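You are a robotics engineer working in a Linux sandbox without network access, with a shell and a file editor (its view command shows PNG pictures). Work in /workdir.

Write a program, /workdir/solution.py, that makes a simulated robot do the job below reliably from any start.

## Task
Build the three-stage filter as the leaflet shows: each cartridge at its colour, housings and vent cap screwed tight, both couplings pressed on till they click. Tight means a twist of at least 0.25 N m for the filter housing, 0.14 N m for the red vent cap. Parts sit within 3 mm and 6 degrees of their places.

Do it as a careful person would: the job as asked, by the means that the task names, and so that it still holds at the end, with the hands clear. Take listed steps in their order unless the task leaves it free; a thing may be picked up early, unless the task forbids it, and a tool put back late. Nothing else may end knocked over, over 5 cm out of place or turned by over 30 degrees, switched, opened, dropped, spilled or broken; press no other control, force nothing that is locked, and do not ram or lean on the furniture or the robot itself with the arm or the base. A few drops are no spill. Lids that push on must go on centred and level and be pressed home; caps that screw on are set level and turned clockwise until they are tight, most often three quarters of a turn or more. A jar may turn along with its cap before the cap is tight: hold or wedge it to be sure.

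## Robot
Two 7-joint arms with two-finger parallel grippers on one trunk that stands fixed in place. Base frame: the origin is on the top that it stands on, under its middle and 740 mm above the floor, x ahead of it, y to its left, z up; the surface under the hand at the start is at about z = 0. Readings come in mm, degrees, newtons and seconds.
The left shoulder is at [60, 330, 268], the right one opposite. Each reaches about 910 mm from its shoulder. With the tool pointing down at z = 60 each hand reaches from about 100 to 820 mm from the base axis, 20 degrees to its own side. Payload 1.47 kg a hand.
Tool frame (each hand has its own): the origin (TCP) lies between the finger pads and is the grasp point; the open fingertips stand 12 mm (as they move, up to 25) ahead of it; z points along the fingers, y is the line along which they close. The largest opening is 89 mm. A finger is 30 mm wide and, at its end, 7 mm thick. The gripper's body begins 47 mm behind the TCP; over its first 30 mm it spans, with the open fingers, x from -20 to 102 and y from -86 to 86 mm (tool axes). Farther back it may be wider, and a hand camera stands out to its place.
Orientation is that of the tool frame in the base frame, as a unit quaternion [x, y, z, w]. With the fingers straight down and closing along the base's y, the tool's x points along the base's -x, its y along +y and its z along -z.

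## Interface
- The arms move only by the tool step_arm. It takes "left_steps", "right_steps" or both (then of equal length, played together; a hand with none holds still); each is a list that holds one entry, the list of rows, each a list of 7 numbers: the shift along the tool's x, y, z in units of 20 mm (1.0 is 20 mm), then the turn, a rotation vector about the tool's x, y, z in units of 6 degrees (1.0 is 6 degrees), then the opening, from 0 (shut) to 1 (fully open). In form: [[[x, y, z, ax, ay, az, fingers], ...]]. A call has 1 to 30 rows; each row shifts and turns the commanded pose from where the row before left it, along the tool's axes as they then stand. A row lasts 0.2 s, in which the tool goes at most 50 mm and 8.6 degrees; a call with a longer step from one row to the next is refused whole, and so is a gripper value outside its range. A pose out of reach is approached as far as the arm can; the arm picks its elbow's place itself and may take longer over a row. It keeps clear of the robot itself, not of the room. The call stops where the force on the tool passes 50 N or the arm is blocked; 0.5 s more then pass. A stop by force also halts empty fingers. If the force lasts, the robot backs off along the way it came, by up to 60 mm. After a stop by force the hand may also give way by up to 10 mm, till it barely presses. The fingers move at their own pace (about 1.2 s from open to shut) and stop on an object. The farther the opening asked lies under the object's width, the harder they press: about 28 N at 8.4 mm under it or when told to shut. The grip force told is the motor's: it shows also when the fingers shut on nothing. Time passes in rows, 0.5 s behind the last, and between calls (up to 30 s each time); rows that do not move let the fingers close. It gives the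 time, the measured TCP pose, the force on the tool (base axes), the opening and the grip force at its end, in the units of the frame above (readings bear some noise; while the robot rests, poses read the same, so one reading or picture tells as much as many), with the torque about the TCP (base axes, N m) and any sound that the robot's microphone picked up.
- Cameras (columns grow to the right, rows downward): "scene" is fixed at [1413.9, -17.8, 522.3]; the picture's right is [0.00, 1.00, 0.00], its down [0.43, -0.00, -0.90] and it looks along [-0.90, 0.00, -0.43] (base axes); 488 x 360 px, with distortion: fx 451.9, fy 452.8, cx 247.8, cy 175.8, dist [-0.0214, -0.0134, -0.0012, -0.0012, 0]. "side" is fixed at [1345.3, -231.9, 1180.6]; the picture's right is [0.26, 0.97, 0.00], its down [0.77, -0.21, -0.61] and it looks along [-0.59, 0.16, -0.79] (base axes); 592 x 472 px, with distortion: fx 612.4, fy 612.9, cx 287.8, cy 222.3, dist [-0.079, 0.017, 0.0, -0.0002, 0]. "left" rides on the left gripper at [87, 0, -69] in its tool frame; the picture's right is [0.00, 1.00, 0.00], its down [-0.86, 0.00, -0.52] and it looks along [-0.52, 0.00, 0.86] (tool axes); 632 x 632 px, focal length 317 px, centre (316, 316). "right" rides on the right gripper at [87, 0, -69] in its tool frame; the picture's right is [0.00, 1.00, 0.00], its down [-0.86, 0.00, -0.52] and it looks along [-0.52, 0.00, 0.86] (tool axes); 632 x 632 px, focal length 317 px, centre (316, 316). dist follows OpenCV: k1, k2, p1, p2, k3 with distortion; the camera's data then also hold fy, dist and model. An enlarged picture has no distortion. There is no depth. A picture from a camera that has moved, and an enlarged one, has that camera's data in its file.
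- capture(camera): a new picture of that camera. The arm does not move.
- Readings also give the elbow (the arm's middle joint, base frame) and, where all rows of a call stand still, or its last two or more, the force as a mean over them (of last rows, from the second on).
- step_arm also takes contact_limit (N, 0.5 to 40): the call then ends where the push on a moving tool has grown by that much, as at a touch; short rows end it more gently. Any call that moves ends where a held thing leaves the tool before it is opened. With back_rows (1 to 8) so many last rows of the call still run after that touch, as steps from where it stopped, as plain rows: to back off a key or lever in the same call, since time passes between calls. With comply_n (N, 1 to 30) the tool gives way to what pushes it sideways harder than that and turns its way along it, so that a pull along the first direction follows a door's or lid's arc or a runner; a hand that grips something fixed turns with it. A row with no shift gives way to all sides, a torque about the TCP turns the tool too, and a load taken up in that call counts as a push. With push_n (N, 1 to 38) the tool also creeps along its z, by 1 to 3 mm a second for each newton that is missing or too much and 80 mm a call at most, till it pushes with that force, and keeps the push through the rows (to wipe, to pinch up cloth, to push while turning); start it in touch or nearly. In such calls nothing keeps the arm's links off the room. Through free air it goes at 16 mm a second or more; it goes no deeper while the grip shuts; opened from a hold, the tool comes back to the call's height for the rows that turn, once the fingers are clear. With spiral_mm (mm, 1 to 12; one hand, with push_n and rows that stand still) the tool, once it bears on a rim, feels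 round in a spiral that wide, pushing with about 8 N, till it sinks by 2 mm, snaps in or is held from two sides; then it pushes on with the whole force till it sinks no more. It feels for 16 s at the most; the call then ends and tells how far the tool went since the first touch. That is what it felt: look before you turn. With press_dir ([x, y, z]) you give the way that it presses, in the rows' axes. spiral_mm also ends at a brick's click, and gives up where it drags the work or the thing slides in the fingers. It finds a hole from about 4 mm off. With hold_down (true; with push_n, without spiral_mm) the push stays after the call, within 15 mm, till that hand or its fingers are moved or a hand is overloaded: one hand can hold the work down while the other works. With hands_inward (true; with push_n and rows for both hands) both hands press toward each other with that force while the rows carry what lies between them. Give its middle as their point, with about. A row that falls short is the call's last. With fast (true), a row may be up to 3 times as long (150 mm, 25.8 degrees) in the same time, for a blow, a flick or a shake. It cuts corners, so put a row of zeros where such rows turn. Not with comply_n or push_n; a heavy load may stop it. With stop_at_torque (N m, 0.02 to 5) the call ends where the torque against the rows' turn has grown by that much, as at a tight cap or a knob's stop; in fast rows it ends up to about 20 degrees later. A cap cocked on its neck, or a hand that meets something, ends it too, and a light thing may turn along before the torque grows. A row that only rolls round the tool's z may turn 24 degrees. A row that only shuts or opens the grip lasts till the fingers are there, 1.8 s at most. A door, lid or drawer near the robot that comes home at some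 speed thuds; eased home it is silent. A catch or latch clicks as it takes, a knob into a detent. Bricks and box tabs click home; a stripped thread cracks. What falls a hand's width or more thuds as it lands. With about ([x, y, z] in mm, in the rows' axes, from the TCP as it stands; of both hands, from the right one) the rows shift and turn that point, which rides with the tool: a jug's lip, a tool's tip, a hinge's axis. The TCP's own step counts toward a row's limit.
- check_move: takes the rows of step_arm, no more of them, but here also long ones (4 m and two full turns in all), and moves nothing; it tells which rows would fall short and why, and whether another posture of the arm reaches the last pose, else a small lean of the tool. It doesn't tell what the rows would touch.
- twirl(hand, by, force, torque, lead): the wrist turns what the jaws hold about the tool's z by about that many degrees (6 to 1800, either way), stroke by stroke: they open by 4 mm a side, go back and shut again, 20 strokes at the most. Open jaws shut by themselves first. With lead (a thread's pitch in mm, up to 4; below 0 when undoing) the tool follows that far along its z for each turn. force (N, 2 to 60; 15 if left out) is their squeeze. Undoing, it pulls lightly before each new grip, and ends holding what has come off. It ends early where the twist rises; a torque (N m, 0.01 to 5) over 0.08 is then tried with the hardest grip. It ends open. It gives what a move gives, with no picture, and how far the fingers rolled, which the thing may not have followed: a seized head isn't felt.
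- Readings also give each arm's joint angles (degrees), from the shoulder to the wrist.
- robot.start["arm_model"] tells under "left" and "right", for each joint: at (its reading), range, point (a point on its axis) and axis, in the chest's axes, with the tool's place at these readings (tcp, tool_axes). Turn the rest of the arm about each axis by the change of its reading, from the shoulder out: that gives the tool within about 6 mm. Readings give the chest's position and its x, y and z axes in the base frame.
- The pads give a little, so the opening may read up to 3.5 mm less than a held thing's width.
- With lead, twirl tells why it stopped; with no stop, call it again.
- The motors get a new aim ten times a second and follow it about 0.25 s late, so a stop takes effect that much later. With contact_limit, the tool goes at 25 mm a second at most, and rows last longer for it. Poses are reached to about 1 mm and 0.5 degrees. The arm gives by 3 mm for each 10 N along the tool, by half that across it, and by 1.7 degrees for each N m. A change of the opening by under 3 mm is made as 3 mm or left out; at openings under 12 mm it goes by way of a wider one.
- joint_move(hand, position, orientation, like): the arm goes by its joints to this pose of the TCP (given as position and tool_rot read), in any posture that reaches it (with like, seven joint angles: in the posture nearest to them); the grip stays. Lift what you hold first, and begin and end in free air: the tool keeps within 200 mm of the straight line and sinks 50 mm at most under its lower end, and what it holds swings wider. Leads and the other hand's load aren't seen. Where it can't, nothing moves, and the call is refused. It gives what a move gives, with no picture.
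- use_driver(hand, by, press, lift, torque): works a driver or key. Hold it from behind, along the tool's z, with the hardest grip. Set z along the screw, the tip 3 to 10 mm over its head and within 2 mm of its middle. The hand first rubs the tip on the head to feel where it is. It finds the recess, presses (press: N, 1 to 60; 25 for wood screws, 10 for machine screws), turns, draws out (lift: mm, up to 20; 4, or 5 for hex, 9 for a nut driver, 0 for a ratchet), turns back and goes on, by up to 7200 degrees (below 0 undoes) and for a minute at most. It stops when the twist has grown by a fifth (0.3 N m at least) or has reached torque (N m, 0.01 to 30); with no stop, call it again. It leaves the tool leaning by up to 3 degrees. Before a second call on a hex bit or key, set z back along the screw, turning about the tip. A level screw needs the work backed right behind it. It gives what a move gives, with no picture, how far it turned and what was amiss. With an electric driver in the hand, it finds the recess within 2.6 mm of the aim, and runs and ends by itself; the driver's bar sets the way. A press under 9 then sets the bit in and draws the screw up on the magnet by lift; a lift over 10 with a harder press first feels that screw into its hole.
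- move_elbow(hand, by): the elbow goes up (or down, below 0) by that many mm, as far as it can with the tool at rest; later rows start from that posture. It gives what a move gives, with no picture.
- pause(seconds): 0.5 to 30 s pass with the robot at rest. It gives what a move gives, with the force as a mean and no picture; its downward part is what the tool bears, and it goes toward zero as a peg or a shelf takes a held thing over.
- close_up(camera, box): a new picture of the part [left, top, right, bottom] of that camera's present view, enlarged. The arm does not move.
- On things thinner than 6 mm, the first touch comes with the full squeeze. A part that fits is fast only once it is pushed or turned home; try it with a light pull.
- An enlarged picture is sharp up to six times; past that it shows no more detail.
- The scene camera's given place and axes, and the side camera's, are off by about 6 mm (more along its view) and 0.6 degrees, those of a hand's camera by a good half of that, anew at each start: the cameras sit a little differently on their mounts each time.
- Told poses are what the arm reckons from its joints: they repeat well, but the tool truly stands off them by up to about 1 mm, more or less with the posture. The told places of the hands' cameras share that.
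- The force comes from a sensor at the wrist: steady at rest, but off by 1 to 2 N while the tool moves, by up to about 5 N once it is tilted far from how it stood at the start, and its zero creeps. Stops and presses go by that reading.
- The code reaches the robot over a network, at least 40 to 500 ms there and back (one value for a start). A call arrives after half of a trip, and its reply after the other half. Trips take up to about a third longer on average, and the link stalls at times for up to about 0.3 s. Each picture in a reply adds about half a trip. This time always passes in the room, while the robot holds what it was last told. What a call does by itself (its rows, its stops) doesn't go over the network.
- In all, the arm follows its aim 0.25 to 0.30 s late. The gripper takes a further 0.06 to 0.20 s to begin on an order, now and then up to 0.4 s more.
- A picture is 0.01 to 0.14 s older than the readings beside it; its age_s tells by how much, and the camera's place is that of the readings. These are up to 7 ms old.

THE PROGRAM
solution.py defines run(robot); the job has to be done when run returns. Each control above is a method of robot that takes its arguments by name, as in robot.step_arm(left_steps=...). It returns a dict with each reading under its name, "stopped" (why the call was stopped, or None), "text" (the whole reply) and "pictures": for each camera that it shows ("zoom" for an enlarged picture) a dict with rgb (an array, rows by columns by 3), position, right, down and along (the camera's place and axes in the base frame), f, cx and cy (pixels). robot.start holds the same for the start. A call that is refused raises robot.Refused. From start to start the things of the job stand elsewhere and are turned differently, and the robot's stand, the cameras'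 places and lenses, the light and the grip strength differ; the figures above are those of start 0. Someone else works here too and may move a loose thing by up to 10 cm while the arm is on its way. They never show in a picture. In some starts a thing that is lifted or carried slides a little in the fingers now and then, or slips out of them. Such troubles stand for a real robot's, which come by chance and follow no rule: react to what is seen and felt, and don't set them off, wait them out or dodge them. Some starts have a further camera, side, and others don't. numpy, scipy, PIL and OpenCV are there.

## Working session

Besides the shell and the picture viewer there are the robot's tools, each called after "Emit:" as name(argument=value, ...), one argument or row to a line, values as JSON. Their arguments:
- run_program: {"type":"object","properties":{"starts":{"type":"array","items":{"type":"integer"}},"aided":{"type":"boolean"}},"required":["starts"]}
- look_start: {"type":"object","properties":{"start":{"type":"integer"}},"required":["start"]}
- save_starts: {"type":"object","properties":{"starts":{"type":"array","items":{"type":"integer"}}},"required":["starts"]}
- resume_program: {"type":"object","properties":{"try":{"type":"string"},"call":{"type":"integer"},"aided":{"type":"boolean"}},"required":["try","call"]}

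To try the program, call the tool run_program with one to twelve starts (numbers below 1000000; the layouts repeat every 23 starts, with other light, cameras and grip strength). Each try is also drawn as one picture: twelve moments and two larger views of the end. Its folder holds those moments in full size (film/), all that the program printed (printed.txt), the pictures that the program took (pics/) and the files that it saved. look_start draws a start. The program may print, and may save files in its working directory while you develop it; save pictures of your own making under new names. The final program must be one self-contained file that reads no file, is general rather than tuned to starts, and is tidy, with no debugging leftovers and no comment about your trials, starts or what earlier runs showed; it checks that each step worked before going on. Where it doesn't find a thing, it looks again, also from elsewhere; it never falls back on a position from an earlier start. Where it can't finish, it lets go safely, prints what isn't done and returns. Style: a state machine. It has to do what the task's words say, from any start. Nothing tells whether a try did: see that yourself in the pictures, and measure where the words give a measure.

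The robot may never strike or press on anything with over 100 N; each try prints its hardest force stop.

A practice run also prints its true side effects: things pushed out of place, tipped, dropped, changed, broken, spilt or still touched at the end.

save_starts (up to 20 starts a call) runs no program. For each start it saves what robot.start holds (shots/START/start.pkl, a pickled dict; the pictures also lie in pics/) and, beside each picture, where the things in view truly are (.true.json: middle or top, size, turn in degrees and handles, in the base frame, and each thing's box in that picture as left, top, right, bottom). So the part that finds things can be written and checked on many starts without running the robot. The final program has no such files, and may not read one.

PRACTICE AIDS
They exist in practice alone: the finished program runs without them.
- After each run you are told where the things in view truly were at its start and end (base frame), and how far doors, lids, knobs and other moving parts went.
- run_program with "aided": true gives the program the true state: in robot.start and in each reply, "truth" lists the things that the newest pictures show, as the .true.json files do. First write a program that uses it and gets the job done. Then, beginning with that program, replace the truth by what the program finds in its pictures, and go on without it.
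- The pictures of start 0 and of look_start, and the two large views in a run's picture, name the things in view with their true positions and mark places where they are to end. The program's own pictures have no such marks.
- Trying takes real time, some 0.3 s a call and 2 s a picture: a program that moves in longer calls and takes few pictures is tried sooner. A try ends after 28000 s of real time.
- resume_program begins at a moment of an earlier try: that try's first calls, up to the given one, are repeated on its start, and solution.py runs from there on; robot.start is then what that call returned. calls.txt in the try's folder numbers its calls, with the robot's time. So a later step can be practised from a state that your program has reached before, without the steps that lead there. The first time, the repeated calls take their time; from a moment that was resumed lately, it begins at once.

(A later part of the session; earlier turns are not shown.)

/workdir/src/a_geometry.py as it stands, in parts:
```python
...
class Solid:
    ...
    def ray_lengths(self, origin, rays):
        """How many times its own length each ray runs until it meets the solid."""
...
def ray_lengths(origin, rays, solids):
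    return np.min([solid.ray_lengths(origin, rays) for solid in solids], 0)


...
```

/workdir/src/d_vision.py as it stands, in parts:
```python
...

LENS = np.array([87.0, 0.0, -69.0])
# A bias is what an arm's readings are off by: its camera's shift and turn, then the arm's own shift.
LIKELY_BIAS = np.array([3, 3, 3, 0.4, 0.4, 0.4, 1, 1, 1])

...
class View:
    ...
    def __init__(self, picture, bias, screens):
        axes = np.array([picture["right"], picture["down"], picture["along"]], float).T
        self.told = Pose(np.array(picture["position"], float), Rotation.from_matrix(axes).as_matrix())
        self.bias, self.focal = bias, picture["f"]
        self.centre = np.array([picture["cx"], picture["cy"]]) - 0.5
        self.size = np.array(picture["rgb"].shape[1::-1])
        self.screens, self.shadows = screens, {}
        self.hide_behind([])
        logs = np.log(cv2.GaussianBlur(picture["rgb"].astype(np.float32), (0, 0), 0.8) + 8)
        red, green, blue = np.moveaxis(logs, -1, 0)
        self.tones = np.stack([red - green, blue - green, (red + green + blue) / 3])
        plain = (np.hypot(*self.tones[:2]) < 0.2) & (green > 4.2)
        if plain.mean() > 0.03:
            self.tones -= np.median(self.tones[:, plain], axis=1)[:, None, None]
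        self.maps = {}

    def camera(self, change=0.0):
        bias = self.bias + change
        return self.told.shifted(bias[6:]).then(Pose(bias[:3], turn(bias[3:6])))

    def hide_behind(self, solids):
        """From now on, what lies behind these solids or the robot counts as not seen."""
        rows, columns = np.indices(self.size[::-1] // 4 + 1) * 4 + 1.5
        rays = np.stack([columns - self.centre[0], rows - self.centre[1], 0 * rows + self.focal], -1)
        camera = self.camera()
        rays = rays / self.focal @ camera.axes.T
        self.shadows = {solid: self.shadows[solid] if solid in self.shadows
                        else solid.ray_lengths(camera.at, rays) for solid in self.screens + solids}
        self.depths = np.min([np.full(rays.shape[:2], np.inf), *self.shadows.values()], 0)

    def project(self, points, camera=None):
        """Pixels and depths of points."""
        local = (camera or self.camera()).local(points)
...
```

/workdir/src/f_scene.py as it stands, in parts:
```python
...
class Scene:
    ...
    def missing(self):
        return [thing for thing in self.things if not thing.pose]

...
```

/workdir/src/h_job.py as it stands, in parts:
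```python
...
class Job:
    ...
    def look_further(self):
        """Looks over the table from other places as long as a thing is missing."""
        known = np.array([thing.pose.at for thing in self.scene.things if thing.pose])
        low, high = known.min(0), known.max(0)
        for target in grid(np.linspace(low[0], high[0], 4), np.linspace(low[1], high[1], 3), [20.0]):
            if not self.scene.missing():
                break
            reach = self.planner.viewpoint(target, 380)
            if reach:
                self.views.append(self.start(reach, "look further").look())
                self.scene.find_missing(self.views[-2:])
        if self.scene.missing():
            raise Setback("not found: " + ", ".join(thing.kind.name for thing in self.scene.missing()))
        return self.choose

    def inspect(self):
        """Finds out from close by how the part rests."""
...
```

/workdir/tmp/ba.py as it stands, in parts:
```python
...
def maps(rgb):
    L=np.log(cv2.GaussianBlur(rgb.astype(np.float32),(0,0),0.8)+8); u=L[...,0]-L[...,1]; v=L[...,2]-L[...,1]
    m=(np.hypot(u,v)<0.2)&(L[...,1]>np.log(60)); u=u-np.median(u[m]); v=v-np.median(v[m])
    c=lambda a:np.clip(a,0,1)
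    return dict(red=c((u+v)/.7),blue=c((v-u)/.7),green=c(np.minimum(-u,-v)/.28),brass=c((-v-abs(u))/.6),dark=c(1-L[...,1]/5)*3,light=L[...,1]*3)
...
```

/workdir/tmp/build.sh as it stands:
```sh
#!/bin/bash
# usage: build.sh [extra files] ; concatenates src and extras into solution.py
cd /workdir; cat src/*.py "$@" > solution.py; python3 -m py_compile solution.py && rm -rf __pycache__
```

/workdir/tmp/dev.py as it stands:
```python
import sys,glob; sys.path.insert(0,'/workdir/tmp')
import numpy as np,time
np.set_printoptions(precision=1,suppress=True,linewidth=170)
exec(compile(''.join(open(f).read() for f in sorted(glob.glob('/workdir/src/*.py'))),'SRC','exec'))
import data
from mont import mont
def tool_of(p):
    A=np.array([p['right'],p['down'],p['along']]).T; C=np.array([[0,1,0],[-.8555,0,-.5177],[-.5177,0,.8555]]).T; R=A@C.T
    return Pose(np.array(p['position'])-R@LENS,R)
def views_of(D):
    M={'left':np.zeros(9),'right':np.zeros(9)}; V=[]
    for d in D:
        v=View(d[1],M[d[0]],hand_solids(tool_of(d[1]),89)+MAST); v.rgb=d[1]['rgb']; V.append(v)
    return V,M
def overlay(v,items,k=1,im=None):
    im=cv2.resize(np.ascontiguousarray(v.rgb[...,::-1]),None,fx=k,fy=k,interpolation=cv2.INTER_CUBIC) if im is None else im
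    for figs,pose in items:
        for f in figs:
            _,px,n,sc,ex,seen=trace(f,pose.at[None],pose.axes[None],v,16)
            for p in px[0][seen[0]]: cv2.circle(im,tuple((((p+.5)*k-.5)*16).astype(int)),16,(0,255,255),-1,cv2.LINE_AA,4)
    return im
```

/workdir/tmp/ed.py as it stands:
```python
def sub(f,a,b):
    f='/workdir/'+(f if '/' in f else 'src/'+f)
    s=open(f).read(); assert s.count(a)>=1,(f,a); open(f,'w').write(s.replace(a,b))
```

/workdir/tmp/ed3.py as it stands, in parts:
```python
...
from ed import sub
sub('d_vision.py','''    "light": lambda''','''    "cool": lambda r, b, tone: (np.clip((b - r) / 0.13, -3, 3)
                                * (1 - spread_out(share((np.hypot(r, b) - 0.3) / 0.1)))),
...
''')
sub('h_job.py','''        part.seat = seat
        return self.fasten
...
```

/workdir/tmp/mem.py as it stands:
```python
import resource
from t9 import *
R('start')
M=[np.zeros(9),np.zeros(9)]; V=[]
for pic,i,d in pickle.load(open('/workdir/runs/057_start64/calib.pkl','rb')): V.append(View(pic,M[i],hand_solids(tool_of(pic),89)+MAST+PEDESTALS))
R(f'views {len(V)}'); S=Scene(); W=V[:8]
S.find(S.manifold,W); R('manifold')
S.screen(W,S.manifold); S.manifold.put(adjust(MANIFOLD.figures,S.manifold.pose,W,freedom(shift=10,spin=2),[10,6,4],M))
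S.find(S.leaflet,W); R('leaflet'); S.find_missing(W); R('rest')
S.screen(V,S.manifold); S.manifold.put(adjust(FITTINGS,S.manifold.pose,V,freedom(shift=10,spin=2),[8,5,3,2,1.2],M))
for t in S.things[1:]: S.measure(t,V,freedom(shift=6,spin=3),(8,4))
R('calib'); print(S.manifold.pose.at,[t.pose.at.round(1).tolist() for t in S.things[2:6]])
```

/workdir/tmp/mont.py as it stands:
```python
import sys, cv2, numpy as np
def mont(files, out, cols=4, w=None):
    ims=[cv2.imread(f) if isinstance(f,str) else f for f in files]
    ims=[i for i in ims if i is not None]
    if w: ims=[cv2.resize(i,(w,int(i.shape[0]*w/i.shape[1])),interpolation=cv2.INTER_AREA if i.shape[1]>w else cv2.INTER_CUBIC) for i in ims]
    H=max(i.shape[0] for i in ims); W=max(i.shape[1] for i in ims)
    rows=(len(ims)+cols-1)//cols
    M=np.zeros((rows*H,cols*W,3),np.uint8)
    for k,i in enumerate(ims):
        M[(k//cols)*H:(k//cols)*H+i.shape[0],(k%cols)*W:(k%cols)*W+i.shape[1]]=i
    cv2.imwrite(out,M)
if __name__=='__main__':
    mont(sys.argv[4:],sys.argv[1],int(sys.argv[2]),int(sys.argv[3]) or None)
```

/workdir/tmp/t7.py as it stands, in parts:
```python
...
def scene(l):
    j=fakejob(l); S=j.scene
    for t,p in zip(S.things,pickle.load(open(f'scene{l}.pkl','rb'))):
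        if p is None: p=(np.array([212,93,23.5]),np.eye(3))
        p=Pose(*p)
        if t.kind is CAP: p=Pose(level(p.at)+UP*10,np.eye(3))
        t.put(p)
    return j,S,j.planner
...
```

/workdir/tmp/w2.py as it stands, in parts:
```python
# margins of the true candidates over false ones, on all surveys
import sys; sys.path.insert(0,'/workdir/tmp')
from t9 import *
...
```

```bash
cd /workdir && cp -r src tmp/src_bak_057 && cat > /tmp/e.py <<'E'
import sys; sys.path.insert(0,'/workdir/tmp')
from ed import sub
sub('d_vision.py','''            self.tones -= np.median(self.tones[:, plain], axis=1)[:, None, None]
        self.maps = {}
''','''            self.tones -= np.median(self.tones[:, plain], axis=1)[:, None, None]
''')
sub('d_vision.py','''        self.screens, self.shadows = screens, {}
''','''        self.screens, self.shadows, self.maps = screens, {}, {}
''')
sub('d_vision.py','''        self.shadows = {solid: self.shadows[solid] if solid in self.shadows
                        else solid.ray_lengths(camera.at, rays) for solid in self.screens + solids}
        self.depths = np.min([np.full(rays.shape[:2], np.inf), *self.shadows.values()], 0)
''','''        self.shadows = {solid: self.shadows[solid] if solid in self.shadows
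                        else np.float16(np.minimum(solid.ray_lengths(camera.at, rays), FAR))
                        for solid in self.screens + solids}
        self.depths = np.float32(np.min([np.full(rays.shape[:2], FAR, np.float16), *self.shadows.values()], 0))
        self.maps.clear()
''')
sub('d_vision.py','''LENS = np.array([87.0, 0.0, -69.0])
''','''LENS = np.array([87.0, 0.0, -69.0])
FAR = 10000.0
''')
sub('h_job.py','''for thing in self.scene.missing()))
        return self.choose
''','''for thing in self.scene.missing()))
        self.views = []
        return self.choose
''')
E
python3 /tmp/e.py; tmp/build.sh; cd tmp; python3 mem.py
```

```text
start 91 MB peak 91 now 1
views 16 234 MB peak 206 now 1
manifold 305 MB peak 286 now 4
leaflet 332 MB peak 254 now 6
rest 332 MB peak 255 now 20
calib 332 MB peak 326 now 25
[449.5  40.4   0. ] [[448.8, -120.9, 0.0], [532.6, -137.0, 21.3], [449.3, -120.4, 21.3], [365.8, -103.9, 21.3]]
```

```bash
cd /workdir && cat src/b_robot.py; cat tmp/res.sh; cat tmp/dg.py | head -40
```

```text
# ---------------------------------------------------------------- the robot's build

UPPER_ARM = np.array([52.5, 0.0, 293.0])
FOREARM = np.array([-77.5, 0.0, 342.5])
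WRIST_TO_TCP = np.array([-76.0, 0.0, 246.8])
TOOL_FLIP = np.diag([-1.0, -1.0, 1.0])
JOINT_LOW = np.array([-172, -113, -172, 3, -172, -85, -172.0])
JOINT_HIGH = np.array([172, 115, 172, 176, 172, 150, 172.0])
JOINT_WEIGHT = np.array([1.0, 1.0, 0.8, 0.8, 0.6, 0.6, 0.4])
FULL_OPENING = 89.0
LEAST_GAP, TRAVEL_GAP, ROOM = 1.5, 25.0, 30.0

WORLD = Pose(np.zeros(3), np.eye(3))
TABLE = box(WORLD, [-3000, -3000, -500], [3000, 3000, 0])
MAST = [
    cylinder([0, 0, 0], [0, 0, 45], 47),
    cylinder([0, 0, 45], [0, 0, 100], 40),
    box(WORLD, [-80, -27, 85], [75, 27, 107]),
    cylinder([-77, 0, 85], [-77, 0, 124], 33),
    capsule([-3, 0, 100], [-186, 0, 800], 20),
    capsule([-170, 0, 850], [-170, 0, 1100], 100),
]
PEDESTALS = [
    solid
    for y in (-330, 330)
    for solid in (cylinder([60, y, 0], [60, y, 14], 66), cylinder([60, y, 0], [60, y, 200], 50),
                  capsule([60, y, 220], [60, y, 275], 57), box(WORLD, [-55, y - 35, 0], [60, y + 35, 90]))
]
PEDESTAL_ZONES = [solid.moved(WORLD, 11.0) for solid in PEDESTALS]


def about_z(a):
    c, s, o = np.cos(a), np.sin(a), np.zeros_like(a)
    return np.stack([c, -s, o, s, c, o, o, o, o + 1], -1).reshape(a.shape + (3, 3))


def about_y(a):
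    c, s, o = np.cos(a), np.sin(a), np.zeros_like(a)
    return np.stack([c, o, s, o, o + 1, o, -s, o, c], -1).reshape(a.shape + (3, 3))


def fingertip(opening):
    """How far the fingertips stand ahead of the TCP."""
    return np.sqrt(55.0**2 - (opening / 2 - 8.9) ** 2) - 30.0


def hand_balls(opening):
    """The hand as balls in the tool frame, one to a row: x, y, z, radius."""
    y, tip = opening / 2, fingertip(opening)
    across = np.linspace(-15.5, 15.5, 5)
    pivot = np.array([0, y + 11, tip - 45, 9])
    corner = np.array([0, np.interp(opening, [0, 25, 57, 89], [47, 57, 70, 80]),
                       np.interp(opening, [0, 25, 57, 89], [-46, -49, -57, -71]), 10])
    side = np.vstack([
        grid(across, [y, y + 7], tip - np.array([0, 7, 15, 26, 38]), [0]),
        grid([-7.8, 0, 7.8], [y + 16], tip - np.array([7, 14, 23, 33]), [0]),
        np.linspace(pivot, corner, 5),
        np.linspace(corner, [0, 50, -85, 12], 4)[1:],
        np.linspace([0, y + 3, tip - 50, 14], [0, 22, -70, 15], 3),
        grid([-12, 12], [13, 38], [-62], [15]),
        grid([0], [22], [-85, -108, -130], [35]),
    ])
    middle = np.array([
        [92, 0, -83, 22], [70, 0, -95, 14], [50, 0, -108, 16], [-42, 0, -100, 25],
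        [0, 0, -165, 45], [0, 0, -205, 45], [0, 0, -250, 48],
    ])
    return np.vstack([side, side * [1, -1, 1, 1], middle])


class Linkage:
    """Kinematics of one arm. Joint angles come in rows, so that many are handled at once."""

    def __init__(self, side):
        flip = -1 if side == "left" else 1
        self.shoulder = np.array([60.0, -330.0 * flip, 268.0])
        self.sign = np.array([flip, 1, flip, 1, flip, 1, flip])

    def chain(self, joints):
        """The axes after each joint, and the places of elbow, wrist and TCP."""
        angles = np.radians(joints * self.sign)
        axes = [about_z(angles[..., 0])]
        for i in range(1, 7):
            axes.append(axes[-1] @ (about_y if i % 2 else about_z)(angles[..., i]))
        elbow = self.shoulder + axes[2] @ UPPER_ARM
        wrist = elbow + axes[3] @ FOREARM
        return axes, elbow, wrist, wrist + axes[5] @ WRIST_TO_TCP

    def tool(self, joints):
        axes, _, _, tcp = self.chain(joints)
        return Pose(tcp, axes[6] @ TOOL_FLIP)

    def jacobian(self, joints):
        """The TCP's speed (in units of 300 mm) and turn rate for each joint's rate."""
        axes, elbow, wrist, tcp = self.chain(joints)
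        pivots = [self.shoulder] * 3 + [elbow, wrist, wrist, tcp]
        columns = []
        for i, pivot in enumerate(pivots):
            axis = axes[i][..., 1 if i % 2 else 2] * self.sign[i]
            columns.append(np.concatenate([np.cross(axis, tcp - pivot) / 300, axis], -1))
        return np.stack(columns, -1)

    def follow(self, joints, goal):
        """The postures that a short straight move leads to, and which of them arrive."""
        for _ in range(6):
            now = self.tool(joints)
            swing = np.radians(turn_vector(goal.axes @ np.swapaxes(now.axes, -1, -2)))
            error = np.concatenate([(goal.at - now.at) / 300, swing], -1)
            if length(error).max() < 0.001:
                break
            jacobian = self.jacobian(joints)
            back = np.swapaxes(jacobian, -1, -2)
            step = back @ np.linalg.solve(jacobian @ back + 1e-4 * np.eye(6), error[..., None])
            joints = joints + np.clip(np.degrees(step[..., 0]), -20, 20)
        return joints, (length(error) < 0.001) & self.allowed(joints)

    @staticmethod
    def allowed(joints):
        return ((joints > JOINT_LOW) & (joints < JOINT_HIGH)).all(-1)

    def postures(self, goal):
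        """Postures that reach a pose: those for each whole degree of the last joint."""
        a7 = np.radians(np.arange(JOINT_LOW[6], JOINT_HIGH[6]))
        hand = goal.axes @ TOOL_FLIP @ about_z(-a7)
        reach = np.einsum("nji,nj->ni", hand, goal.at - hand @ WRIST_TO_TCP - self.shoulder)
        upper, fore = length(UPPER_ARM), length(FOREARM)
        bend = (length(reach) ** 2 - upper**2 - fore**2) / (2 * upper * fore)
        a4 = (np.arccos(np.clip(bend, -1, 1)) + np.arctan2(UPPER_ARM[0], UPPER_ARM[2])
              - np.arctan2(FOREARM[0], FOREARM[2]))
        arm = about_y(-a4) @ UPPER_ARM + FOREARM
        sine = -reach[:, 1] / arm[:, 0]
        good = (np.abs(bend) < 0.998) & (np.abs(sine) < 1)
        a7, hand, reach, a4, arm, sine = (v[good] for v in (a7, hand, reach, a4, arm, sine))
        found = []
        for a5 in (np.arcsin(sine), np.pi - np.arcsin(sine)):
            a6 = np.arctan2(arm[:, 0] * np.cos(a5), arm[:, 2]) - np.arctan2(reach[:, 0], reach[:, 2])
            m = hand @ about_y(-a6) @ about_z(-a5) @ about_y(-a4)
            for k in (1, -1):
                found.append(np.stack([
                    np.arctan2(k * m[:, 1, 2], k * m[:, 0, 2]), k * np.arccos(np.clip(m[:, 2, 2], -1, 1)),
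                    np.arctan2(k * m[:, 2, 1], -k * m[:, 2, 0]), a4, a5, a6, a7], 1))
        middle = (JOINT_LOW + JOINT_HIGH) / 2
        joints = (np.degrees(np.vstack(found)) * self.sign - middle + 180) % 360 - 180 + middle
        return joints[self.allowed(joints)]

    def strain(self, joints):
        """How awkward postures are: elbow low, arm twisted, joints near their ends."""
        elbow = self.chain(joints)[1]
        room = np.minimum(joints - JOINT_LOW, JOINT_HIGH - joints)
        twist = np.abs(joints[..., 2]) + np.abs(joints[..., 4]) + np.maximum(np.abs(joints[..., 0]) - 90, 0)
        return (570 - elbow[..., 2]) / 200 + twist / 120 + (np.maximum(22 - room, 0) ** 2).sum(-1) / 300

    def link_balls(self, joints):
        """Upper arm, forearm and wrist as balls: their middles for each posture, and their radii."""
        axes, elbow, wrist, _ = self.chain(joints)
        side = 72.0 * self.sign[0]
        middles = [self.shoulder + axes[1] @ spot
                   for spot in ([0, side, 0], [0, side, 55], [0, side, 105], [0, 0, 135], [0, 0, 200])]
        middles.append(elbow)
        middles += [wrist - axes[3] @ [0, 0, back] for back in (300.0, 240.0, 180.0, 120.0, 60.0, 0.0)]
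        middles.append(wrist + axes[5] @ [-40.0, 0, 0])
        return np.stack(middles, -2), np.array([58, 58, 58, 64, 70, 95, 70, 55, 52, 58, 70, 70, 55.0])

    def solids(self, joints):
        """The arm as an obstacle for the other one."""
        tool = self.tool(joints)
        links = [Solid(Pose(middle, np.eye(3)), np.zeros(3), skin=radius + 4)
                 for middle, radius in zip(*self.link_balls(joints))]
        return links + [capsule(tool.place([0, 0, -60]), tool.place([0, 0, -200]), 115)]


#!/bin/bash
# usage: res.sh state.pkl [extras]; builds the debug program that resumes from that state
f=$1; shift
python3 -c "import re;print('RESUME=%r; RESUME_CALL=%s'%(open('$f','rb').read().hex(),re.search(r'state_(\d+)','$f').group(1)))" > /workdir/tmp/z_resume.py
/workdir/tmp/build.sh tmp/z_debug.py tmp/z_resume.py "$@"
import sys,re,glob,collections,numpy as np
for d in sorted(glob.glob(f'/workdir/runs/{sys.argv[1]}_*')):
    try: L=open(d+'/log.txt').read().splitlines()
    except FileNotFoundError: continue
    st=collections.Counter(); notes=[]; state=''; part=''; touches=0; un=[]; plans=[]
    def flush():
        if state=='set_on_seat' and touches>1: notes.append(f'{touches} touches {part}')
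    for l in L:
        m=re.match(r'([a-z_]+) call (\d+) t=(\d+) cpu=(\d+) wall=(\d+) ?(.*)',l)
        if m: flush(); state,call,t,cpu,wall,part=m.groups(); st[state]+=1; touches=0; continue
        if 'changed by as much' in l and not l.startswith('SET'): touches+=1
        if l.startswith('SETBACK'): notes.append(f'@{call} {state}: {l[8:75]}')
        if 'REFUSED' in l: st['refused']+=1
        if ' OFF ' in l:
            v=np.abs(np.array(re.findall(r'-?\d+\.\d*',l.split(' OFF ')[1]),float)).max()
            if v>12: notes.append(f'@{call} joints off {v:.0f}')
        if 'missing [' in l and not l.endswith('[]'): notes.append(l[l.index('missing'):])
        m=re.search(r'uneven ([\d.]+)',l)
        if m: un.append(float(m.group(1)))
        m=re.match(r'  plan (\w+) ?\w* (left|right) slant (\d+) stop (\S+)',l)
        if m: plans.append(m.group(1)[:2]+m.group(2)[0].upper()+m.group(3)+('' if m.group(4)=='None' else '*'))
        m=re.search(r'F \[\s*(\S+)\s+(\S+)\s+(\S+?)\s*\]',l)
        if m and state not in('press_coupling',):
            f=np.linalg.norm([float(x) for x in m.groups()])
            if f>9: notes.append(f'{l.split()[0]} {state} F{f:.0f}')
        m=re.match(r'  (\d+)_(\w+) (.*?) (?:ok=(\w+) )?sc=(?:([\d.]+)>)?(-?[\d.]+) at (\[.*?\]) tilt ([\d.]+) moved (\[.*?\]) ([\d.]+)(?: err (\[.*?\]) ttilt (\d+))?',l)
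        if m:
            n,s,name,ok,s0,sc,at,tilt,mv,rot,err,tt=m.groups(); V=lambda x:np.array(x.strip('[]').split(),float)
            why=[]
            if float(sc)<(0.3 if ok else 0.15): why.append(f'sc {sc}')
            if s0 and (np.abs(V(mv)).max()>0 or float(rot)>0): why.append(f'slide {s0}>{sc} {mv} {rot}')
            if err and (np.linalg.norm(V(err)[:2])>2.2 or abs(V(err)[2])>3.2): why.append(f'err {err}')
            if err and abs(float(tilt)-float(tt))>5 and 'ring' not in name: why.append(f'tilt {tilt} vs {tt}')
            if why: notes.append(f'{n}_{s} {name[:7]} '+' '.join(why))
    u=[x for x in un if 0.045<x<0.13]
    print(d[14:],f't={t} cpu={cpu} wall={wall}',' '.join(plans),{k:st[k] for k in('survey','press_ring','screw_tight','press_coupling','roll_closer','put_back','refused') if st[k]},u or '','END' if L[-1].startswith('END') else 'CUT')
    seen=collections.Counter()
    for n in notes:
        k=re.sub(r'[@#]\d+','',n); seen[k]+=1
        if seen[k]<=1: print('    ',n)
```

```bash
cd /workdir && tmp/build.sh tmp/z_debug.py
```

```text
(no output)
```

Emit:
run_program(
  starts=[71,86,70,73,74,75],
  aided=true,
)

```text
start 71: the program ran to its end; ended at 1888 s after 853 calls; force stops 0; side effects: none; picture: runs/058_start71/film.png
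truly, at the start (base frame, mm): red seal ring middle [598.0, 151.0, 21.0], turned -161.0 degrees; white sediment cartridge middle [877.0, 76.0, 42.0], turned 177.0 degrees; red seal ring middle [518.0, 123.0, 21.0], turned -161.0 degrees; black carbon cartridge middle [668.0, 257.0, 42.0], turned -148.0 degrees; red seal ring middle [437.0, 96.0, 21.0], turned -161.0 degrees; orange ceramic cartridge middle [748.0, 137.0, 42.0], turned 112.0 degrees; filter housing middle [208.0, -166.0, 29.0], turned -85.0 degrees; filter housing middle [164.0, -14.0, 29.0], turned -47.0 degrees; filter housing middle [278.0, 122.0, 29.0], turned 172.0 degrees; blue hose coupling middle [798.0, 202.0, 13.0], turned -100.0 degrees; green hose coupling middle [741.0, -96.0, 24.0], turned -178.0 degrees; red vent cap middle [389.0, 278.0, 10.0], turned -46.0 degrees; filter leaflet middle [495.0, -148.0, 133.0], turned 175.0 degrees; seal board middle [518.0, 123.0, 11.0], turned -161.0 degrees
truly, at the end (base frame, mm): red seal ring middle [500.0, 10.0, 37.0], turned 108.0 degrees; white sediment cartridge middle [590.0, 10.0, 93.0], turned 148.0 degrees; red seal ring middle [590.0, 11.0, 37.0], turned 32.0 degrees; black carbon cartridge middle [500.0, 10.0, 93.0], turned -149.0 degrees; red seal ring middle [409.0, 11.0, 37.0], turned 104.0 degrees; orange ceramic cartridge middle [410.0, 10.0, 93.0], turned -143.0 degrees; filter housing middle [500.0, 10.0, 96.0], turned -132.0 degrees; filter housing middle [590.0, 10.0, 96.0], turned 101.0 degrees; filter housing middle [410.0, 10.0, 96.0], turned 104.0 degrees; blue hose coupling middle [700.0, 22.0, 63.0], turned 86.0 degrees; green hose coupling middle [741.0, -96.0, 24.0], turned -178.0 degrees; red vent cap middle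 [343.0, -10.0, 56.0], turned -87.0 degrees
set_on_seat: the left arm finds no free path
set_on_seat: the left arm finds no free path
set_on_seat: no arm can mount the housing
fetch: the green coupling isn't where it was
roll_closer: no arm can reach the green coupling
roll_closer: no arm can reach the green coupling
fetch: the green coupling isn't where it was
fetch: the green coupling isn't where it was
not done: the green coupling at (200.0, -12.0) on the manifold

start 86: the program ran to its end; ended at 1673 s after 824 calls; force stops 0; side effects: none; picture: runs/058_start86/film.png
truly, at the start (base frame, mm): red seal ring middle [547.0, 160.0, 21.0], turned -160.0 degrees; white sediment cartridge middle [849.0, 127.0, 42.0], turned -164.0 degrees; red seal ring middle [467.0, 131.0, 21.0], turned -160.0 degrees; black carbon cartridge middle [687.0, 222.0, 42.0], turned -122.0 degrees; red seal ring middle [387.0, 103.0, 21.0], turned -160.0 degrees; orange ceramic cartridge middle [712.0, 102.0, 42.0], turned -45.0 degrees; filter housing middle [131.0, 4.0, 29.0], turned -161.0 degrees; filter housing middle [60.0, 175.0, 29.0], turned 87.0 degrees; filter housing middle [232.0, 148.0, 29.0], turned 104.0 degrees; blue hose coupling middle [767.0, -71.0, 13.0], turned -161.0 degrees; green hose coupling middle [828.0, -13.0, 24.0], turned -160.0 degrees; red vent cap middle [402.0, 262.0, 10.0], turned -100.0 degrees; filter leaflet middle [460.0, -192.0, 133.0], turned 160.0 degrees; seal board middle [467.0, 131.0, 11.0], turned -160.0 degrees
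truly, at the end (base frame, mm): red seal ring middle [500.0, 11.0, 37.0], turned 126.0 degrees; white sediment cartridge middle [589.0, 10.0, 93.0], turned 124.0 degrees; red seal ring middle [590.0, 11.0, 37.0], turned 126.0 degrees; black carbon cartridge middle [500.0, 11.0, 93.0], turned -122.0 degrees; red seal ring middle [410.0, 10.0, 37.0], turned 143.0 degrees; orange ceramic cartridge middle [410.0, 9.0, 93.0], turned 32.0 degrees; filter housing middle [410.0, 10.0, 96.0], turned 125.0 degrees; filter housing middle [500.0, 10.0, 96.0], turned 58.0 degrees; filter housing middle [590.0, 10.0, 96.0], turned -173.0 degrees; blue hose coupling middle [700.0, 22.0, 63.0], turned -104.0 degrees; green hose coupling middle [300.0, 22.0, 63.0], turned -64.0 degrees; red vent cap middle [343.0, -10.0, 56.0], turned 128.0 degrees

start 70: the program ran to its end; ended at 1719 s after 825 calls; force stops 0; side effects: none; picture: runs/058_start70/film.png
truly, at the start (base frame, mm): red seal ring middle [402.0, -98.0, 21.0], turned 9.0 degrees; white sediment cartridge middle [177.0, -152.0, 42.0], turned 141.0 degrees; red seal ring middle [486.0, -85.0, 21.0], turned 9.0 degrees; black carbon cartridge middle [272.0, -47.0, 42.0], turned 92.0 degrees; red seal ring middle [570.0, -72.0, 21.0], turned 9.0 degrees; orange ceramic cartridge middle [266.0, -237.0, 42.0], turned -71.0 degrees; filter housing middle [842.0, 13.0, 29.0], turned 83.0 degrees; filter housing middle [756.0, -208.0, 29.0], turned -91.0 degrees; filter housing middle [665.0, -130.0, 29.0], turned 94.0 degrees; blue hose coupling middle [196.0, -95.0, 13.0], turned -177.0 degrees; green hose coupling middle [135.0, 201.0, 13.0], turned -27.0 degrees; red vent cap middle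 [589.0, -179.0, 10.0], turned 139.0 degrees; filter leaflet middle [484.0, 281.0, 133.0], turned -19.0 degrees; seal board middle [486.0, -85.0, 11.0], turned 9.0 degrees
truly, at the end (base frame, mm): red seal ring middle [360.0, 40.0, 37.0], turned -35.0 degrees; white sediment cartridge middle [360.0, 40.0, 93.0], turned 94.0 degrees; red seal ring middle [540.0, 40.0, 37.0], turned -52.0 degrees; black carbon cartridge middle [450.0, 39.0, 93.0], turned 91.0 degrees; red seal ring middle [450.0, 40.0, 37.0], turned -84.0 degrees; orange ceramic cartridge middle [540.0, 40.0, 93.0], turned -118.0 degrees; filter housing middle [540.0, 40.0, 96.0], turned -84.0 degrees; filter housing middle [450.0, 40.0, 96.0], turned -64.0 degrees; filter housing middle [360.0, 40.0, 96.0], turned -64.0 degrees; blue hose coupling middle [250.0, 28.0, 63.0], turned -135.0 degrees; green hose coupling middle [650.0, 28.0, 63.0], turned -104.0 degrees; red vent cap middle [607.0, 60.0, 56.0], turned -168.0 degrees

start 73: the program ran to its end; ended at 1837 s after 851 calls; force stops 0; side effects: none; picture: runs/058_start73/film.png
truly, at the start (base frame, mm): red seal ring middle [414.0, -190.0, 21.0], turned 16.0 degrees; white sediment cartridge middle [132.0, 3.0, 42.0], turned -23.0 degrees; red seal ring middle [496.0, -166.0, 21.0], turned 16.0 degrees; black carbon cartridge middle [290.0, -182.0, 42.0], turned -156.0 degrees; red seal ring middle [577.0, -143.0, 21.0], turned 16.0 degrees; orange ceramic cartridge middle [290.0, -265.0, 42.0], turned -93.0 degrees; filter housing middle [807.0, 179.0, 29.0], turned 66.0 degrees; filter housing middle [841.0, -219.0, 29.0], turned -167.0 degrees; filter housing middle [811.0, -72.0, 29.0], turned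 86.0 degrees; blue hose coupling middle [187.0, -191.0, 13.0], turned -170.0 degrees; green hose coupling middle [111.0, 93.0, 13.0], turned -165.0 degrees; red vent cap middle [726.0, -125.0, 10.0], turned 179.0 degrees; filter leaflet middle [405.0, 144.0, 133.0], turned 0.0 degrees; seal board middle [496.0, -166.0, 11.0], turned 16.0 degrees
truly, at the end (base frame, mm): red seal ring middle [590.0, -10.0, 37.0], turned 10.0 degrees; white sediment cartridge middle [409.0, -10.0, 93.0], turned -101.0 degrees; red seal ring middle [501.0, -10.0, 37.0], turned -134.0 degrees; black carbon cartridge middle [500.0, -10.0, 93.0], turned -157.0 degrees; red seal ring middle [410.0, -10.0, 37.0], turned -47.0 degrees; orange ceramic cartridge middle [590.0, -10.0, 93.0], turned -139.0 degrees; filter housing middle [590.0, -10.0, 96.0], turned 78.0 degrees; filter housing middle [500.0, -10.0, 96.0], turned -65.0 degrees; filter housing middle [410.0, -10.0, 96.0], turned -72.0 degrees; blue hose coupling middle [300.0, -22.0, 63.0], turned -149.0 degrees; green hose coupling middle [700.0, -22.0, 63.0], turned -106.0 degrees; red vent cap middle [657.0, 10.0, 56.0], turned -162.0 degrees
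fetch: the fingers didn't get the housing

start 74: the program ran to its end; ended at 1556 s after 757 calls; force stops 0; side effects: none; picture: runs/058_start74/film.png
truly, at the start (base frame, mm): red seal ring middle [443.0, -125.0, 21.0], turned -7.0 degrees; white sediment cartridge middle [105.0, -130.0, 42.0], turned -20.0 degrees; red seal ring middle [528.0, -135.0, 21.0], turned -7.0 degrees; black carbon cartridge middle [353.0, -221.0, 42.0], turned 29.0 degrees; red seal ring middle [612.0, -145.0, 21.0], turned -7.0 degrees; orange ceramic cartridge middle [170.0, -238.0, 42.0], turned -85.0 degrees; filter housing middle [804.0, 76.0, 29.0], turned -170.0 degrees; filter housing middle [803.0, -53.0, 29.0], turned 113.0 degrees; filter housing middle [773.0, -190.0, 29.0], turned -78.0 degrees; blue hose coupling middle [190.0, -93.0, 13.0], turned -129.0 degrees; green hose coupling middle [285.0, -128.0, 13.0], turned -88.0 degrees; red vent cap middle [563.0, -276.0, 10.0], turned 7.0 degrees; filter leaflet middle [397.0, 146.0, 133.0], turned 5.0 degrees; seal board middle [528.0, -135.0, 11.0], turned -7.0 degrees
truly, at the end (base frame, mm): red seal ring middle [590.0, -10.0, 37.0], turned 127.0 degrees; white sediment cartridge middle [410.0, -10.0, 93.0], turned -48.0 degrees; red seal ring middle [500.0, -10.0, 37.0], turned 80.0 degrees; black carbon cartridge middle [500.0, -10.0, 93.0], turned 28.0 degrees; red seal ring middle [409.0, -10.0, 37.0], turned 5.0 degrees; orange ceramic cartridge middle [590.0, -10.0, 93.0], turned 97.0 degrees; filter housing middle [410.0, -10.0, 96.0], turned -109.0 degrees; filter housing middle [500.0, -10.0, 96.0], turned -54.0 degrees; filter housing middle [590.0, -10.0, 96.0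], turned 42.0 degrees; blue hose coupling middle [300.0, -22.0, 63.0], turned -151.0 degrees; green hose coupling middle [700.0, -22.0, 63.0], turned -108.0 degrees; red vent cap middle [657.0, 10.0, 56.0], turned -44.0 degrees

start 75: the program ran to its end; ended at 1818 s after 849 calls; force stops 0; side effects: none; picture: runs/058_start75/film.png
truly, at the start (base frame, mm): red seal ring middle [420.0, -163.0, 21.0], turned -3.0 degrees; white sediment cartridge middle [142.0, 31.0, 42.0], turned -91.0 degrees; red seal ring middle [504.0, -167.0, 21.0], turned -3.0 degrees; black carbon cartridge middle [386.0, -72.0, 42.0], turned -168.0 degrees; red seal ring middle [589.0, -172.0, 21.0], turned -3.0 degrees; orange ceramic cartridge middle [324.0, -71.0, 42.0], turned 76.0 degrees; filter housing middle [826.0, 116.0, 29.0], turned 130.0 degrees; filter housing middle [860.0, -203.0, 29.0], turned -41.0 degrees; filter housing middle [725.0, -102.0, 29.0], turned 62.0 degrees; blue hose coupling middle [234.0, -19.0, 13.0], turned 44.0 degrees; green hose coupling middle [169.0, 220.0, 13.0], turned 22.0 degrees; red vent cap middle [572.0, -316.0, 10.0], turned 165.0 degrees; filter leaflet middle [465.0, 147.0, 133.0], turned 3.0 degrees; seal board middle [504.0, -167.0, 11.0], turned -3.0 degrees
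truly, at the end (base frame, mm): red seal ring middle [590.0, -10.0, 37.0], turned -49.0 degrees; white sediment cartridge middle [410.0, -11.0, 93.0], turned 163.0 degrees; red seal ring middle [500.0, -10.0, 37.0], turned 136.0 degrees; black carbon cartridge middle [500.0, -10.0, 93.0], turned -124.0 degrees; red seal ring middle [410.0, -10.0, 37.0], turned 132.0 degrees; orange ceramic cartridge middle [590.0, -10.0, 93.0], turned 74.0 degrees; filter housing middle [590.0, -10.0, 96.0], turned 55.0 degrees; filter housing middle [500.0, -10.0, 96.0], turned -111.0 degrees; filter housing middle [410.0, -10.0, 96.0], turned -79.0 degrees; blue hose coupling middle [300.0, -22.0, 63.0], turned -164.0 degrees; green hose coupling middle [700.0, -22.0, 63.0], turned -122.0 degrees; red vent cap middle [657.0, 10.0, 56.0], turned 95.0 degrees
```

```bash
cd /workdir; python3 tmp/dg.py 058 | grep -v -E "joints off|set_on_seat F(9|1[0-5])$"; ls runs/058_start71/d_*.jpg | tail -22 | xargs -n1 basename | tr '\n' ' '; tail -120 runs/058_start71/log.txt | grep -v -E "^    #" | cut -c1-200
```

```text
058_start70 t=1719 cpu=69 wall=1601 veR15 whL0 blL0 orL0 hoL45 hoR45 hoR135* hoR45 blL50 grR50 {'survey': 1, 'press_ring': 1, 'screw_tight': 4, 'press_coupling': 2, 'refused': 1}  END
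     055_set_on_seat blue co sc 0.10
     057_set_on_seat green c sc 0.14
058_start71 t=1888 cpu=113 wall=1742 veL0 whL45 blL0 orL15 hoL90 hoL60 hoL45 hoR45 blL90* blL50 grL35 grL35 grL35 {'survey': 1, 'press_ring': 1, 'screw_tight': 4, 'press_coupling': 1, 'roll_closer': 2, 'put_back': 1, 'refused': 5}  END
     @502 set_on_seat: the left arm finds no free path
     @503 set_on_seat: no arm can mount the housing
     049_fetch housing err [ 2.1 -1.3 -0.5]
     059_fetch green c sc 0.00
     @780 fetch: the green coupling isn't where it was
     060_inspect green c sc 0.26 err [  0.8  12.5 -11.5] tilt 90.0 vs 0
     @799 roll_closer: no arm can reach the green coupling
     061_inspect green c sc 0.26 err [  0.9  12.5 -11.5] tilt 90.0 vs 0
     062_inspect green c sc 0.27
     063_fetch green c sc -0.04
     065_fetch green c sc 0.08
058_start73 t=1837 cpu=80 wall=1705 veR15 whL0 blL0 orL0 hoR90 hoR45 hoL75* hoL105* hoL45 blL70 grR70 {'survey': 1, 'screw_tight': 4, 'press_coupling': 2, 'refused': 8}  END
     @523 fetch: the fingers didn't get the housing
     047_set_aside housing slide 0.36>0.56 [1.3 1.3 0.1] 3.6
     #600 fetch F14
     055_set_on_seat blue co sc 0.13
058_start74 t=1556 cpu=68 wall=1474 veR15 whL0 blL0 orL0 hoR60 hoR90 hoR45 blL70 grR50 {'survey': 1, 'screw_tight': 4, 'press_coupling': 2, 'refused': 2} [0.049] END
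     028_check white c sc 0.22
     032_fetch orange  err [-1.8 -1.4  0. ]
     045_set_on_seat housing err [-0.9 -4.3  0. ]
     050_set_on_seat blue co sc 0.09
058_start75 t=1818 cpu=79 wall=1714 veR15 whL0 blL0 orL0 hoR90 hoR90 hoL45 blL130* blL70 grR90* grR50 {'survey': 1, 'screw_tight': 4, 'press_coupling': 2}  END
     003_set_on_seat vent ca err [2.3 0.3 0. ]
     058_set_on_seat green c err [ 0.1 -2.5 -0.1]
058_start86 t=1673 cpu=71 wall=1571 veL0 whL30 blL0 orL0 hoR45 hoL90 hoL90 blR50 grL35 {'survey': 1, 'press_ring': 2, 'screw_tight': 4, 'press_coupling': 2}  END
     035_check black c err [-1.3 -1.8 -2. ]
     048_fetch housing err [-2.7 -1.7 -0.5]
     049_set_on_seat housing err [-0.5  4.5  0.3]
     054_set_on_seat blue co sc 0.13
     055_fetch green c sc 0.21 err [-4.3 -3.3 -0.5]
     056_set_on_seat green c sc 0.11
d_044_set_aside.jpg d_045_inspect.jpg d_046_fetch.jpg d_047_set_on_seat.jpg d_048_check.jpg d_049_fetch.jpg d_050_set_on_seat.jpg d_051_check.jpg d_052_inspect.jpg d_053_inspect.jpg d_054_fetch.jpg d_055_set_aside.jpg d_056_inspect.jpg d_057_fetch.jpg d_058_set_on_seat.jpg d_059_fetch.jpg d_060_inspect.jpg d_061_inspect.jpg d_062_inspect.jpg d_063_fetch.jpg d_064_inspect.jpg d_065_fetch.jpg choose call 780 t=1748 cpu=82 wall=1605 
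  plan green coupling left slant 35 stop None 5s
fetch call 780 t=1748 cpu=87 wall=1609 green coupling
  059_fetch green coupling ok=False sc=0.00 at [741.3 -95.6  23.5] tilt 0.0 moved [0. 0. 0.] 0.0 err [ 0.3  0.4 -0.5] ttilt 0
SETBACK the green coupling isn't where it was
recover call 788 t=1764 cpu=87 wall=1623 green coupling
choose call 790 t=1771 cpu=87 wall=1627 
inspect call 790 t=1771 cpu=87 wall=1627 green coupling
  060_inspect green coupling ok=True sc=0.26 at [741.8 -83.5  12.5] tilt 90.0 moved [ 0.  -0.2  0. ] 0.2 err [  0.8  12.5 -11.5] ttilt 0
choose call 799 t=1784 cpu=89 wall=1640 
roll_closer call 799 t=1784 cpu=93 wall=1643 green coupling
SETBACK no arm can reach the green coupling
recover call 799 t=1784 cpu=93 wall=1643 green coupling
choose call 801 t=1796 cpu=93 wall=1653 
inspect call 801 t=1796 cpu=93 wall=1653 green coupling
  061_inspect green coupling ok=True sc=0.26 at [741.9 -83.5  12.5] tilt 90.0 moved [-0.2 -0.3  0. ] 0.1 err [  0.9  12.5 -11.5] ttilt 0
choose call 807 t=1802 cpu=95 wall=1660 
roll_closer call 807 t=1802 cpu=99 wall=1664 green coupling
SETBACK no arm can reach the green coupling
recover call 807 t=1802 cpu=99 wall=1664 green coupling
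choose call 809 t=1813 cpu=99 wall=1672 
inspect call 809 t=1813 cpu=99 wall=1672 green coupling
  062_inspect green coupling ok=True sc=0.27 at [741.5 -95.   23.5] tilt 0.0 moved [0.  0.3 0. ] 0.0 err [ 0.5  1.  -0.5] ttilt 0
choose call 815 t=1818 cpu=100 wall=1679 
  plan green coupling left slant 35 stop None 5s
fetch call 815 t=1818 cpu=105 wall=1684 green coupling
  063_fetch green coupling ok=False sc=-0.04 at [741.5 -95.   23.5] tilt 0.0 moved [0. 0. 0.] 0.0 err [ 0.5  1.  -0.5] ttilt 0
SETBACK the green coupling isn't where it was
recover call 823 t=1836 cpu=106 wall=1697 green coupling
choose call 825 t=1842 cpu=106 wall=1700 
inspect call 825 t=1842 cpu=106 wall=1700 green coupling
  064_inspect green coupling ok=True sc=0.36 at [741.8 -96.9  26. ] tilt 2.6 moved [-0. -0.  0.] 0.5 err [ 0.8 -0.9  2. ] ttilt 0
choose call 834 t=1856 cpu=107 wall=1714 
  plan green coupling left slant 35 stop None 5s
fetch call 834 t=1856 cpu=113 wall=1719 green coupling
  065_fetch green coupling ok=False sc=0.08 at [741.8 -96.9  26. ] tilt 2.6 moved [0. 0. 0.] 0.0 err [ 0.8 -0.9  2. ] ttilt 0
SETBACK the green coupling isn't where it was
recover call 842 t=1874 cpu=113 wall=1733 green coupling
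choose call 844 t=1880 cpu=113 wall=1737 
withdraw call 844 t=1880 cpu=113 wall=1737 green coupling
finish call 848 t=1888 cpu=113 wall=1742 green coupling
END 848
```

```bash
cd /workdir && R=runs/058_start71; python3 tmp/mont.py tmp/m.png 4 1500 $R/d_052* $R/d_053* $R/d_059* $R/d_060* $R/d_062* $R/d_063* $R/d_064* $R/d_065*; grep -E "05[23]_insp" $R/log.txt; sed -n '/set_on_seat call 502/,/put_back/p' $R/log.txt | cut -c1-260 | head -30
```

```text
  052_inspect blue coupling ok=True sc=0.60 at [799.4 202.1  12.5] tilt 90.0 moved [ 0. -0.  0.] 0.3 err [ 1.4  0.1 -0.5] ttilt 90
  053_inspect green coupling ok=True sc=0.36 at [741.3 -95.6  23.5] tilt 0.0 moved [-0.2 -0.2  0. ] 0.0 err [ 0.3  0.4 -0.5] ttilt 0
set_on_seat call 502 t=1080 cpu=54 wall=903 housing
    #503 joint_move right [ 40. -25.   0.  65.   0.  90.   0.] [ 307. -123.  768.]
SETBACK the left arm finds no free path
set_on_seat call 503 t=1082 cpu=59 wall=909 housing
SETBACK the left arm finds no free path
set_on_seat call 503 t=1082 cpu=63 wall=914 housing
SETBACK no arm can mount the housing
recover call 503 t=1082 cpu=63 wall=914 housing
    #504 step_arm left [ 206.6 -181.5  223.6] F [-0.5 -0.2 -0.4] o 54.8  
put_back call 504 t=1096 cpu=63 wall=924 housing
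```

View /workdir/tmp/m.png

```text
read_image /workdir/tmp/m.png failed: ret.returncode=1, ret.stderr=b'convert: the picture is 6000x3000 pixels; each side may be at most 4096\n'
```

```bash
cd /workdir && R=runs/058_start71; python3 tmp/mont.py tmp/m.png 4 400 $R/d_052* $R/d_053* $R/d_059* $R/d_060* $R/d_062* $R/d_063* $R/d_064* $R/d_065*
```

```text
(no output)
```

View /workdir/tmp/m.png

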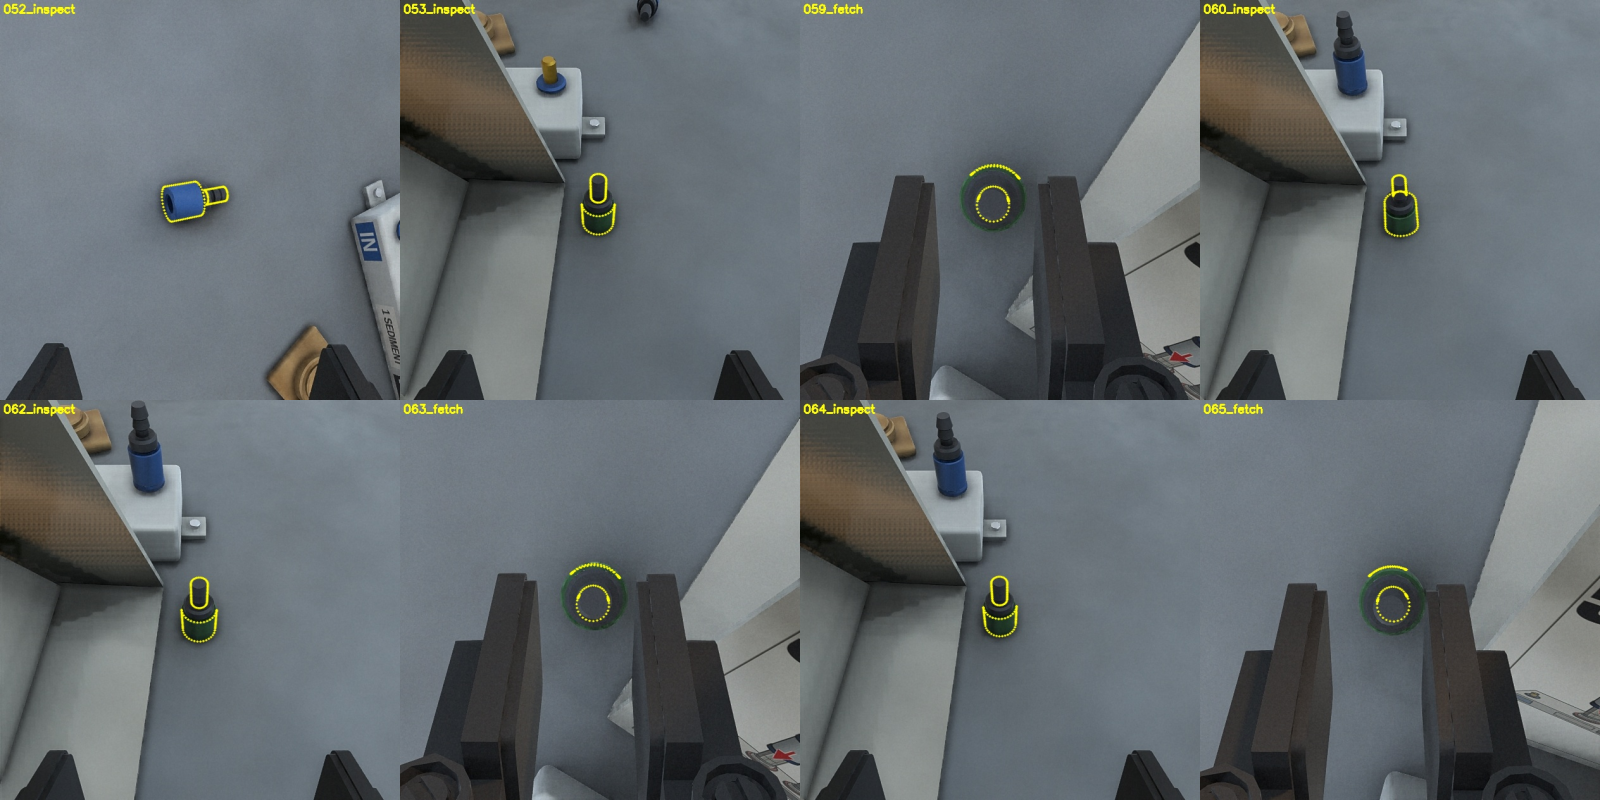

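```bash
cd /workdir/tmp && cat t9.py | head -40; cat u4.py | head -40; cat ev.py | head -40
```

```text
from dev import *
import pickle
class FR: 
    Refused=Exception
def fakejob(s):
    st=pickle.load(open(f'/workdir/shots/{s}/start.pkl','rb'))
    r=FR(); r.start=st
    return Job(r)
if __name__=='__main__':
    j=fakejob(23)
    for arm in j.arms:
        mirror = np.array([1, np.sign(arm.linkage.shoulder[1]), 1])
        for eye, target in SURVEY:
            p=viewing(eye * mirror, target * mirror, -90)
            b=hand_balls(89)
            sol=j.obstacles()
            print(arm.side,p.at,p.axes[:,2],p.axes[:,0],len(arm.linkage.postures(p)),[round(float(clearance(p.place(b[:,:3])[None],b[:,3],[s])[0])) for s in sol])
import sys; sys.path.insert(0,'/workdir/tmp')
from t9 import *
def restore(j,f):
    S=pickle.load(open(f,'rb')); seats=[x for st in ASSEMBLY for x in st]
    for t,(p,k,h,i) in zip(j.scene.things,S['things']): t.put(p and Pose(*p)); t.seat=None if k is None else seats[k]; t.is_home=h; t.is_inspected=i
    j.is_calibrated=True
if __name__=='__main__':
  for s,f in ((28,'040_start28/state_655'),(29,'040_start29/state_554')):
    j=fakejob(s); restore(j,f'/workdir/runs/{f}.pkl')
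    print(j.choose().__name__)
    pick=j.transfer.pick; arm=pick.arm
    m=j.planner.mounting(arm,j.part,j.seat,j.transfer.hold)
    a,b=pick.posture,m.posture
    count = int(np.abs((b - a) * JOINT_WEIGHT).max() / 40) + 1
    for q in np.linspace(a,b,count+1):
        t=arm.linkage.tool(q); print(q,t.at,t.axes[:,2].round(2),arm.linkage.chain(q)[1])
import os; os.environ['OMP_NUM_THREADS']='1'
import glob,pickle,sys,re
src=''.join(open(f).read() for f in sorted(glob.glob('/workdir/src/*.py')))
exec(compile(src,'sol','exec'))
np.set_printoptions(precision=1,suppress=True,linewidth=200)
def kinds(): return {k.name:k for k in [RING,CAP,HOUSING,*CARTRIDGES.values(),*COUPLINGS.values()]}
def load(f):
    name,p0,p,vs,errors=pickle.load(open(f,'rb'))
    views=[]
    for pic,b,depths,truth in vs:
        v=View(pic,b,[]); v.depths=depths; v.rgb=pic['rgb']; views.append(v)
    T=[x for x in truth or [] if all(w in x['name'] for w in name.split())]
    p=Pose(*p)
    x=min(T,key=lambda x:length(p.at-x['centre'])) if T else None
    return name,Pose(*p0),p,views,errors,x
def draw(v,figs,pose,name=''):
    im=np.ascontiguousarray(v.rgb[...,::-1])
    for f in figs:
        _,px,n,sc,ex,seen=trace(f,pose.at[None],pose.axes[None],v,16)
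        for p in px[0][seen[0]]: cv2.circle(im,tuple((p*16).astype(int)),20,(0,255,255),-1,cv2.LINE_AA,4)
    cv2.putText(im,name,(5,20),0,.6,(0,255,255),2); return im
```

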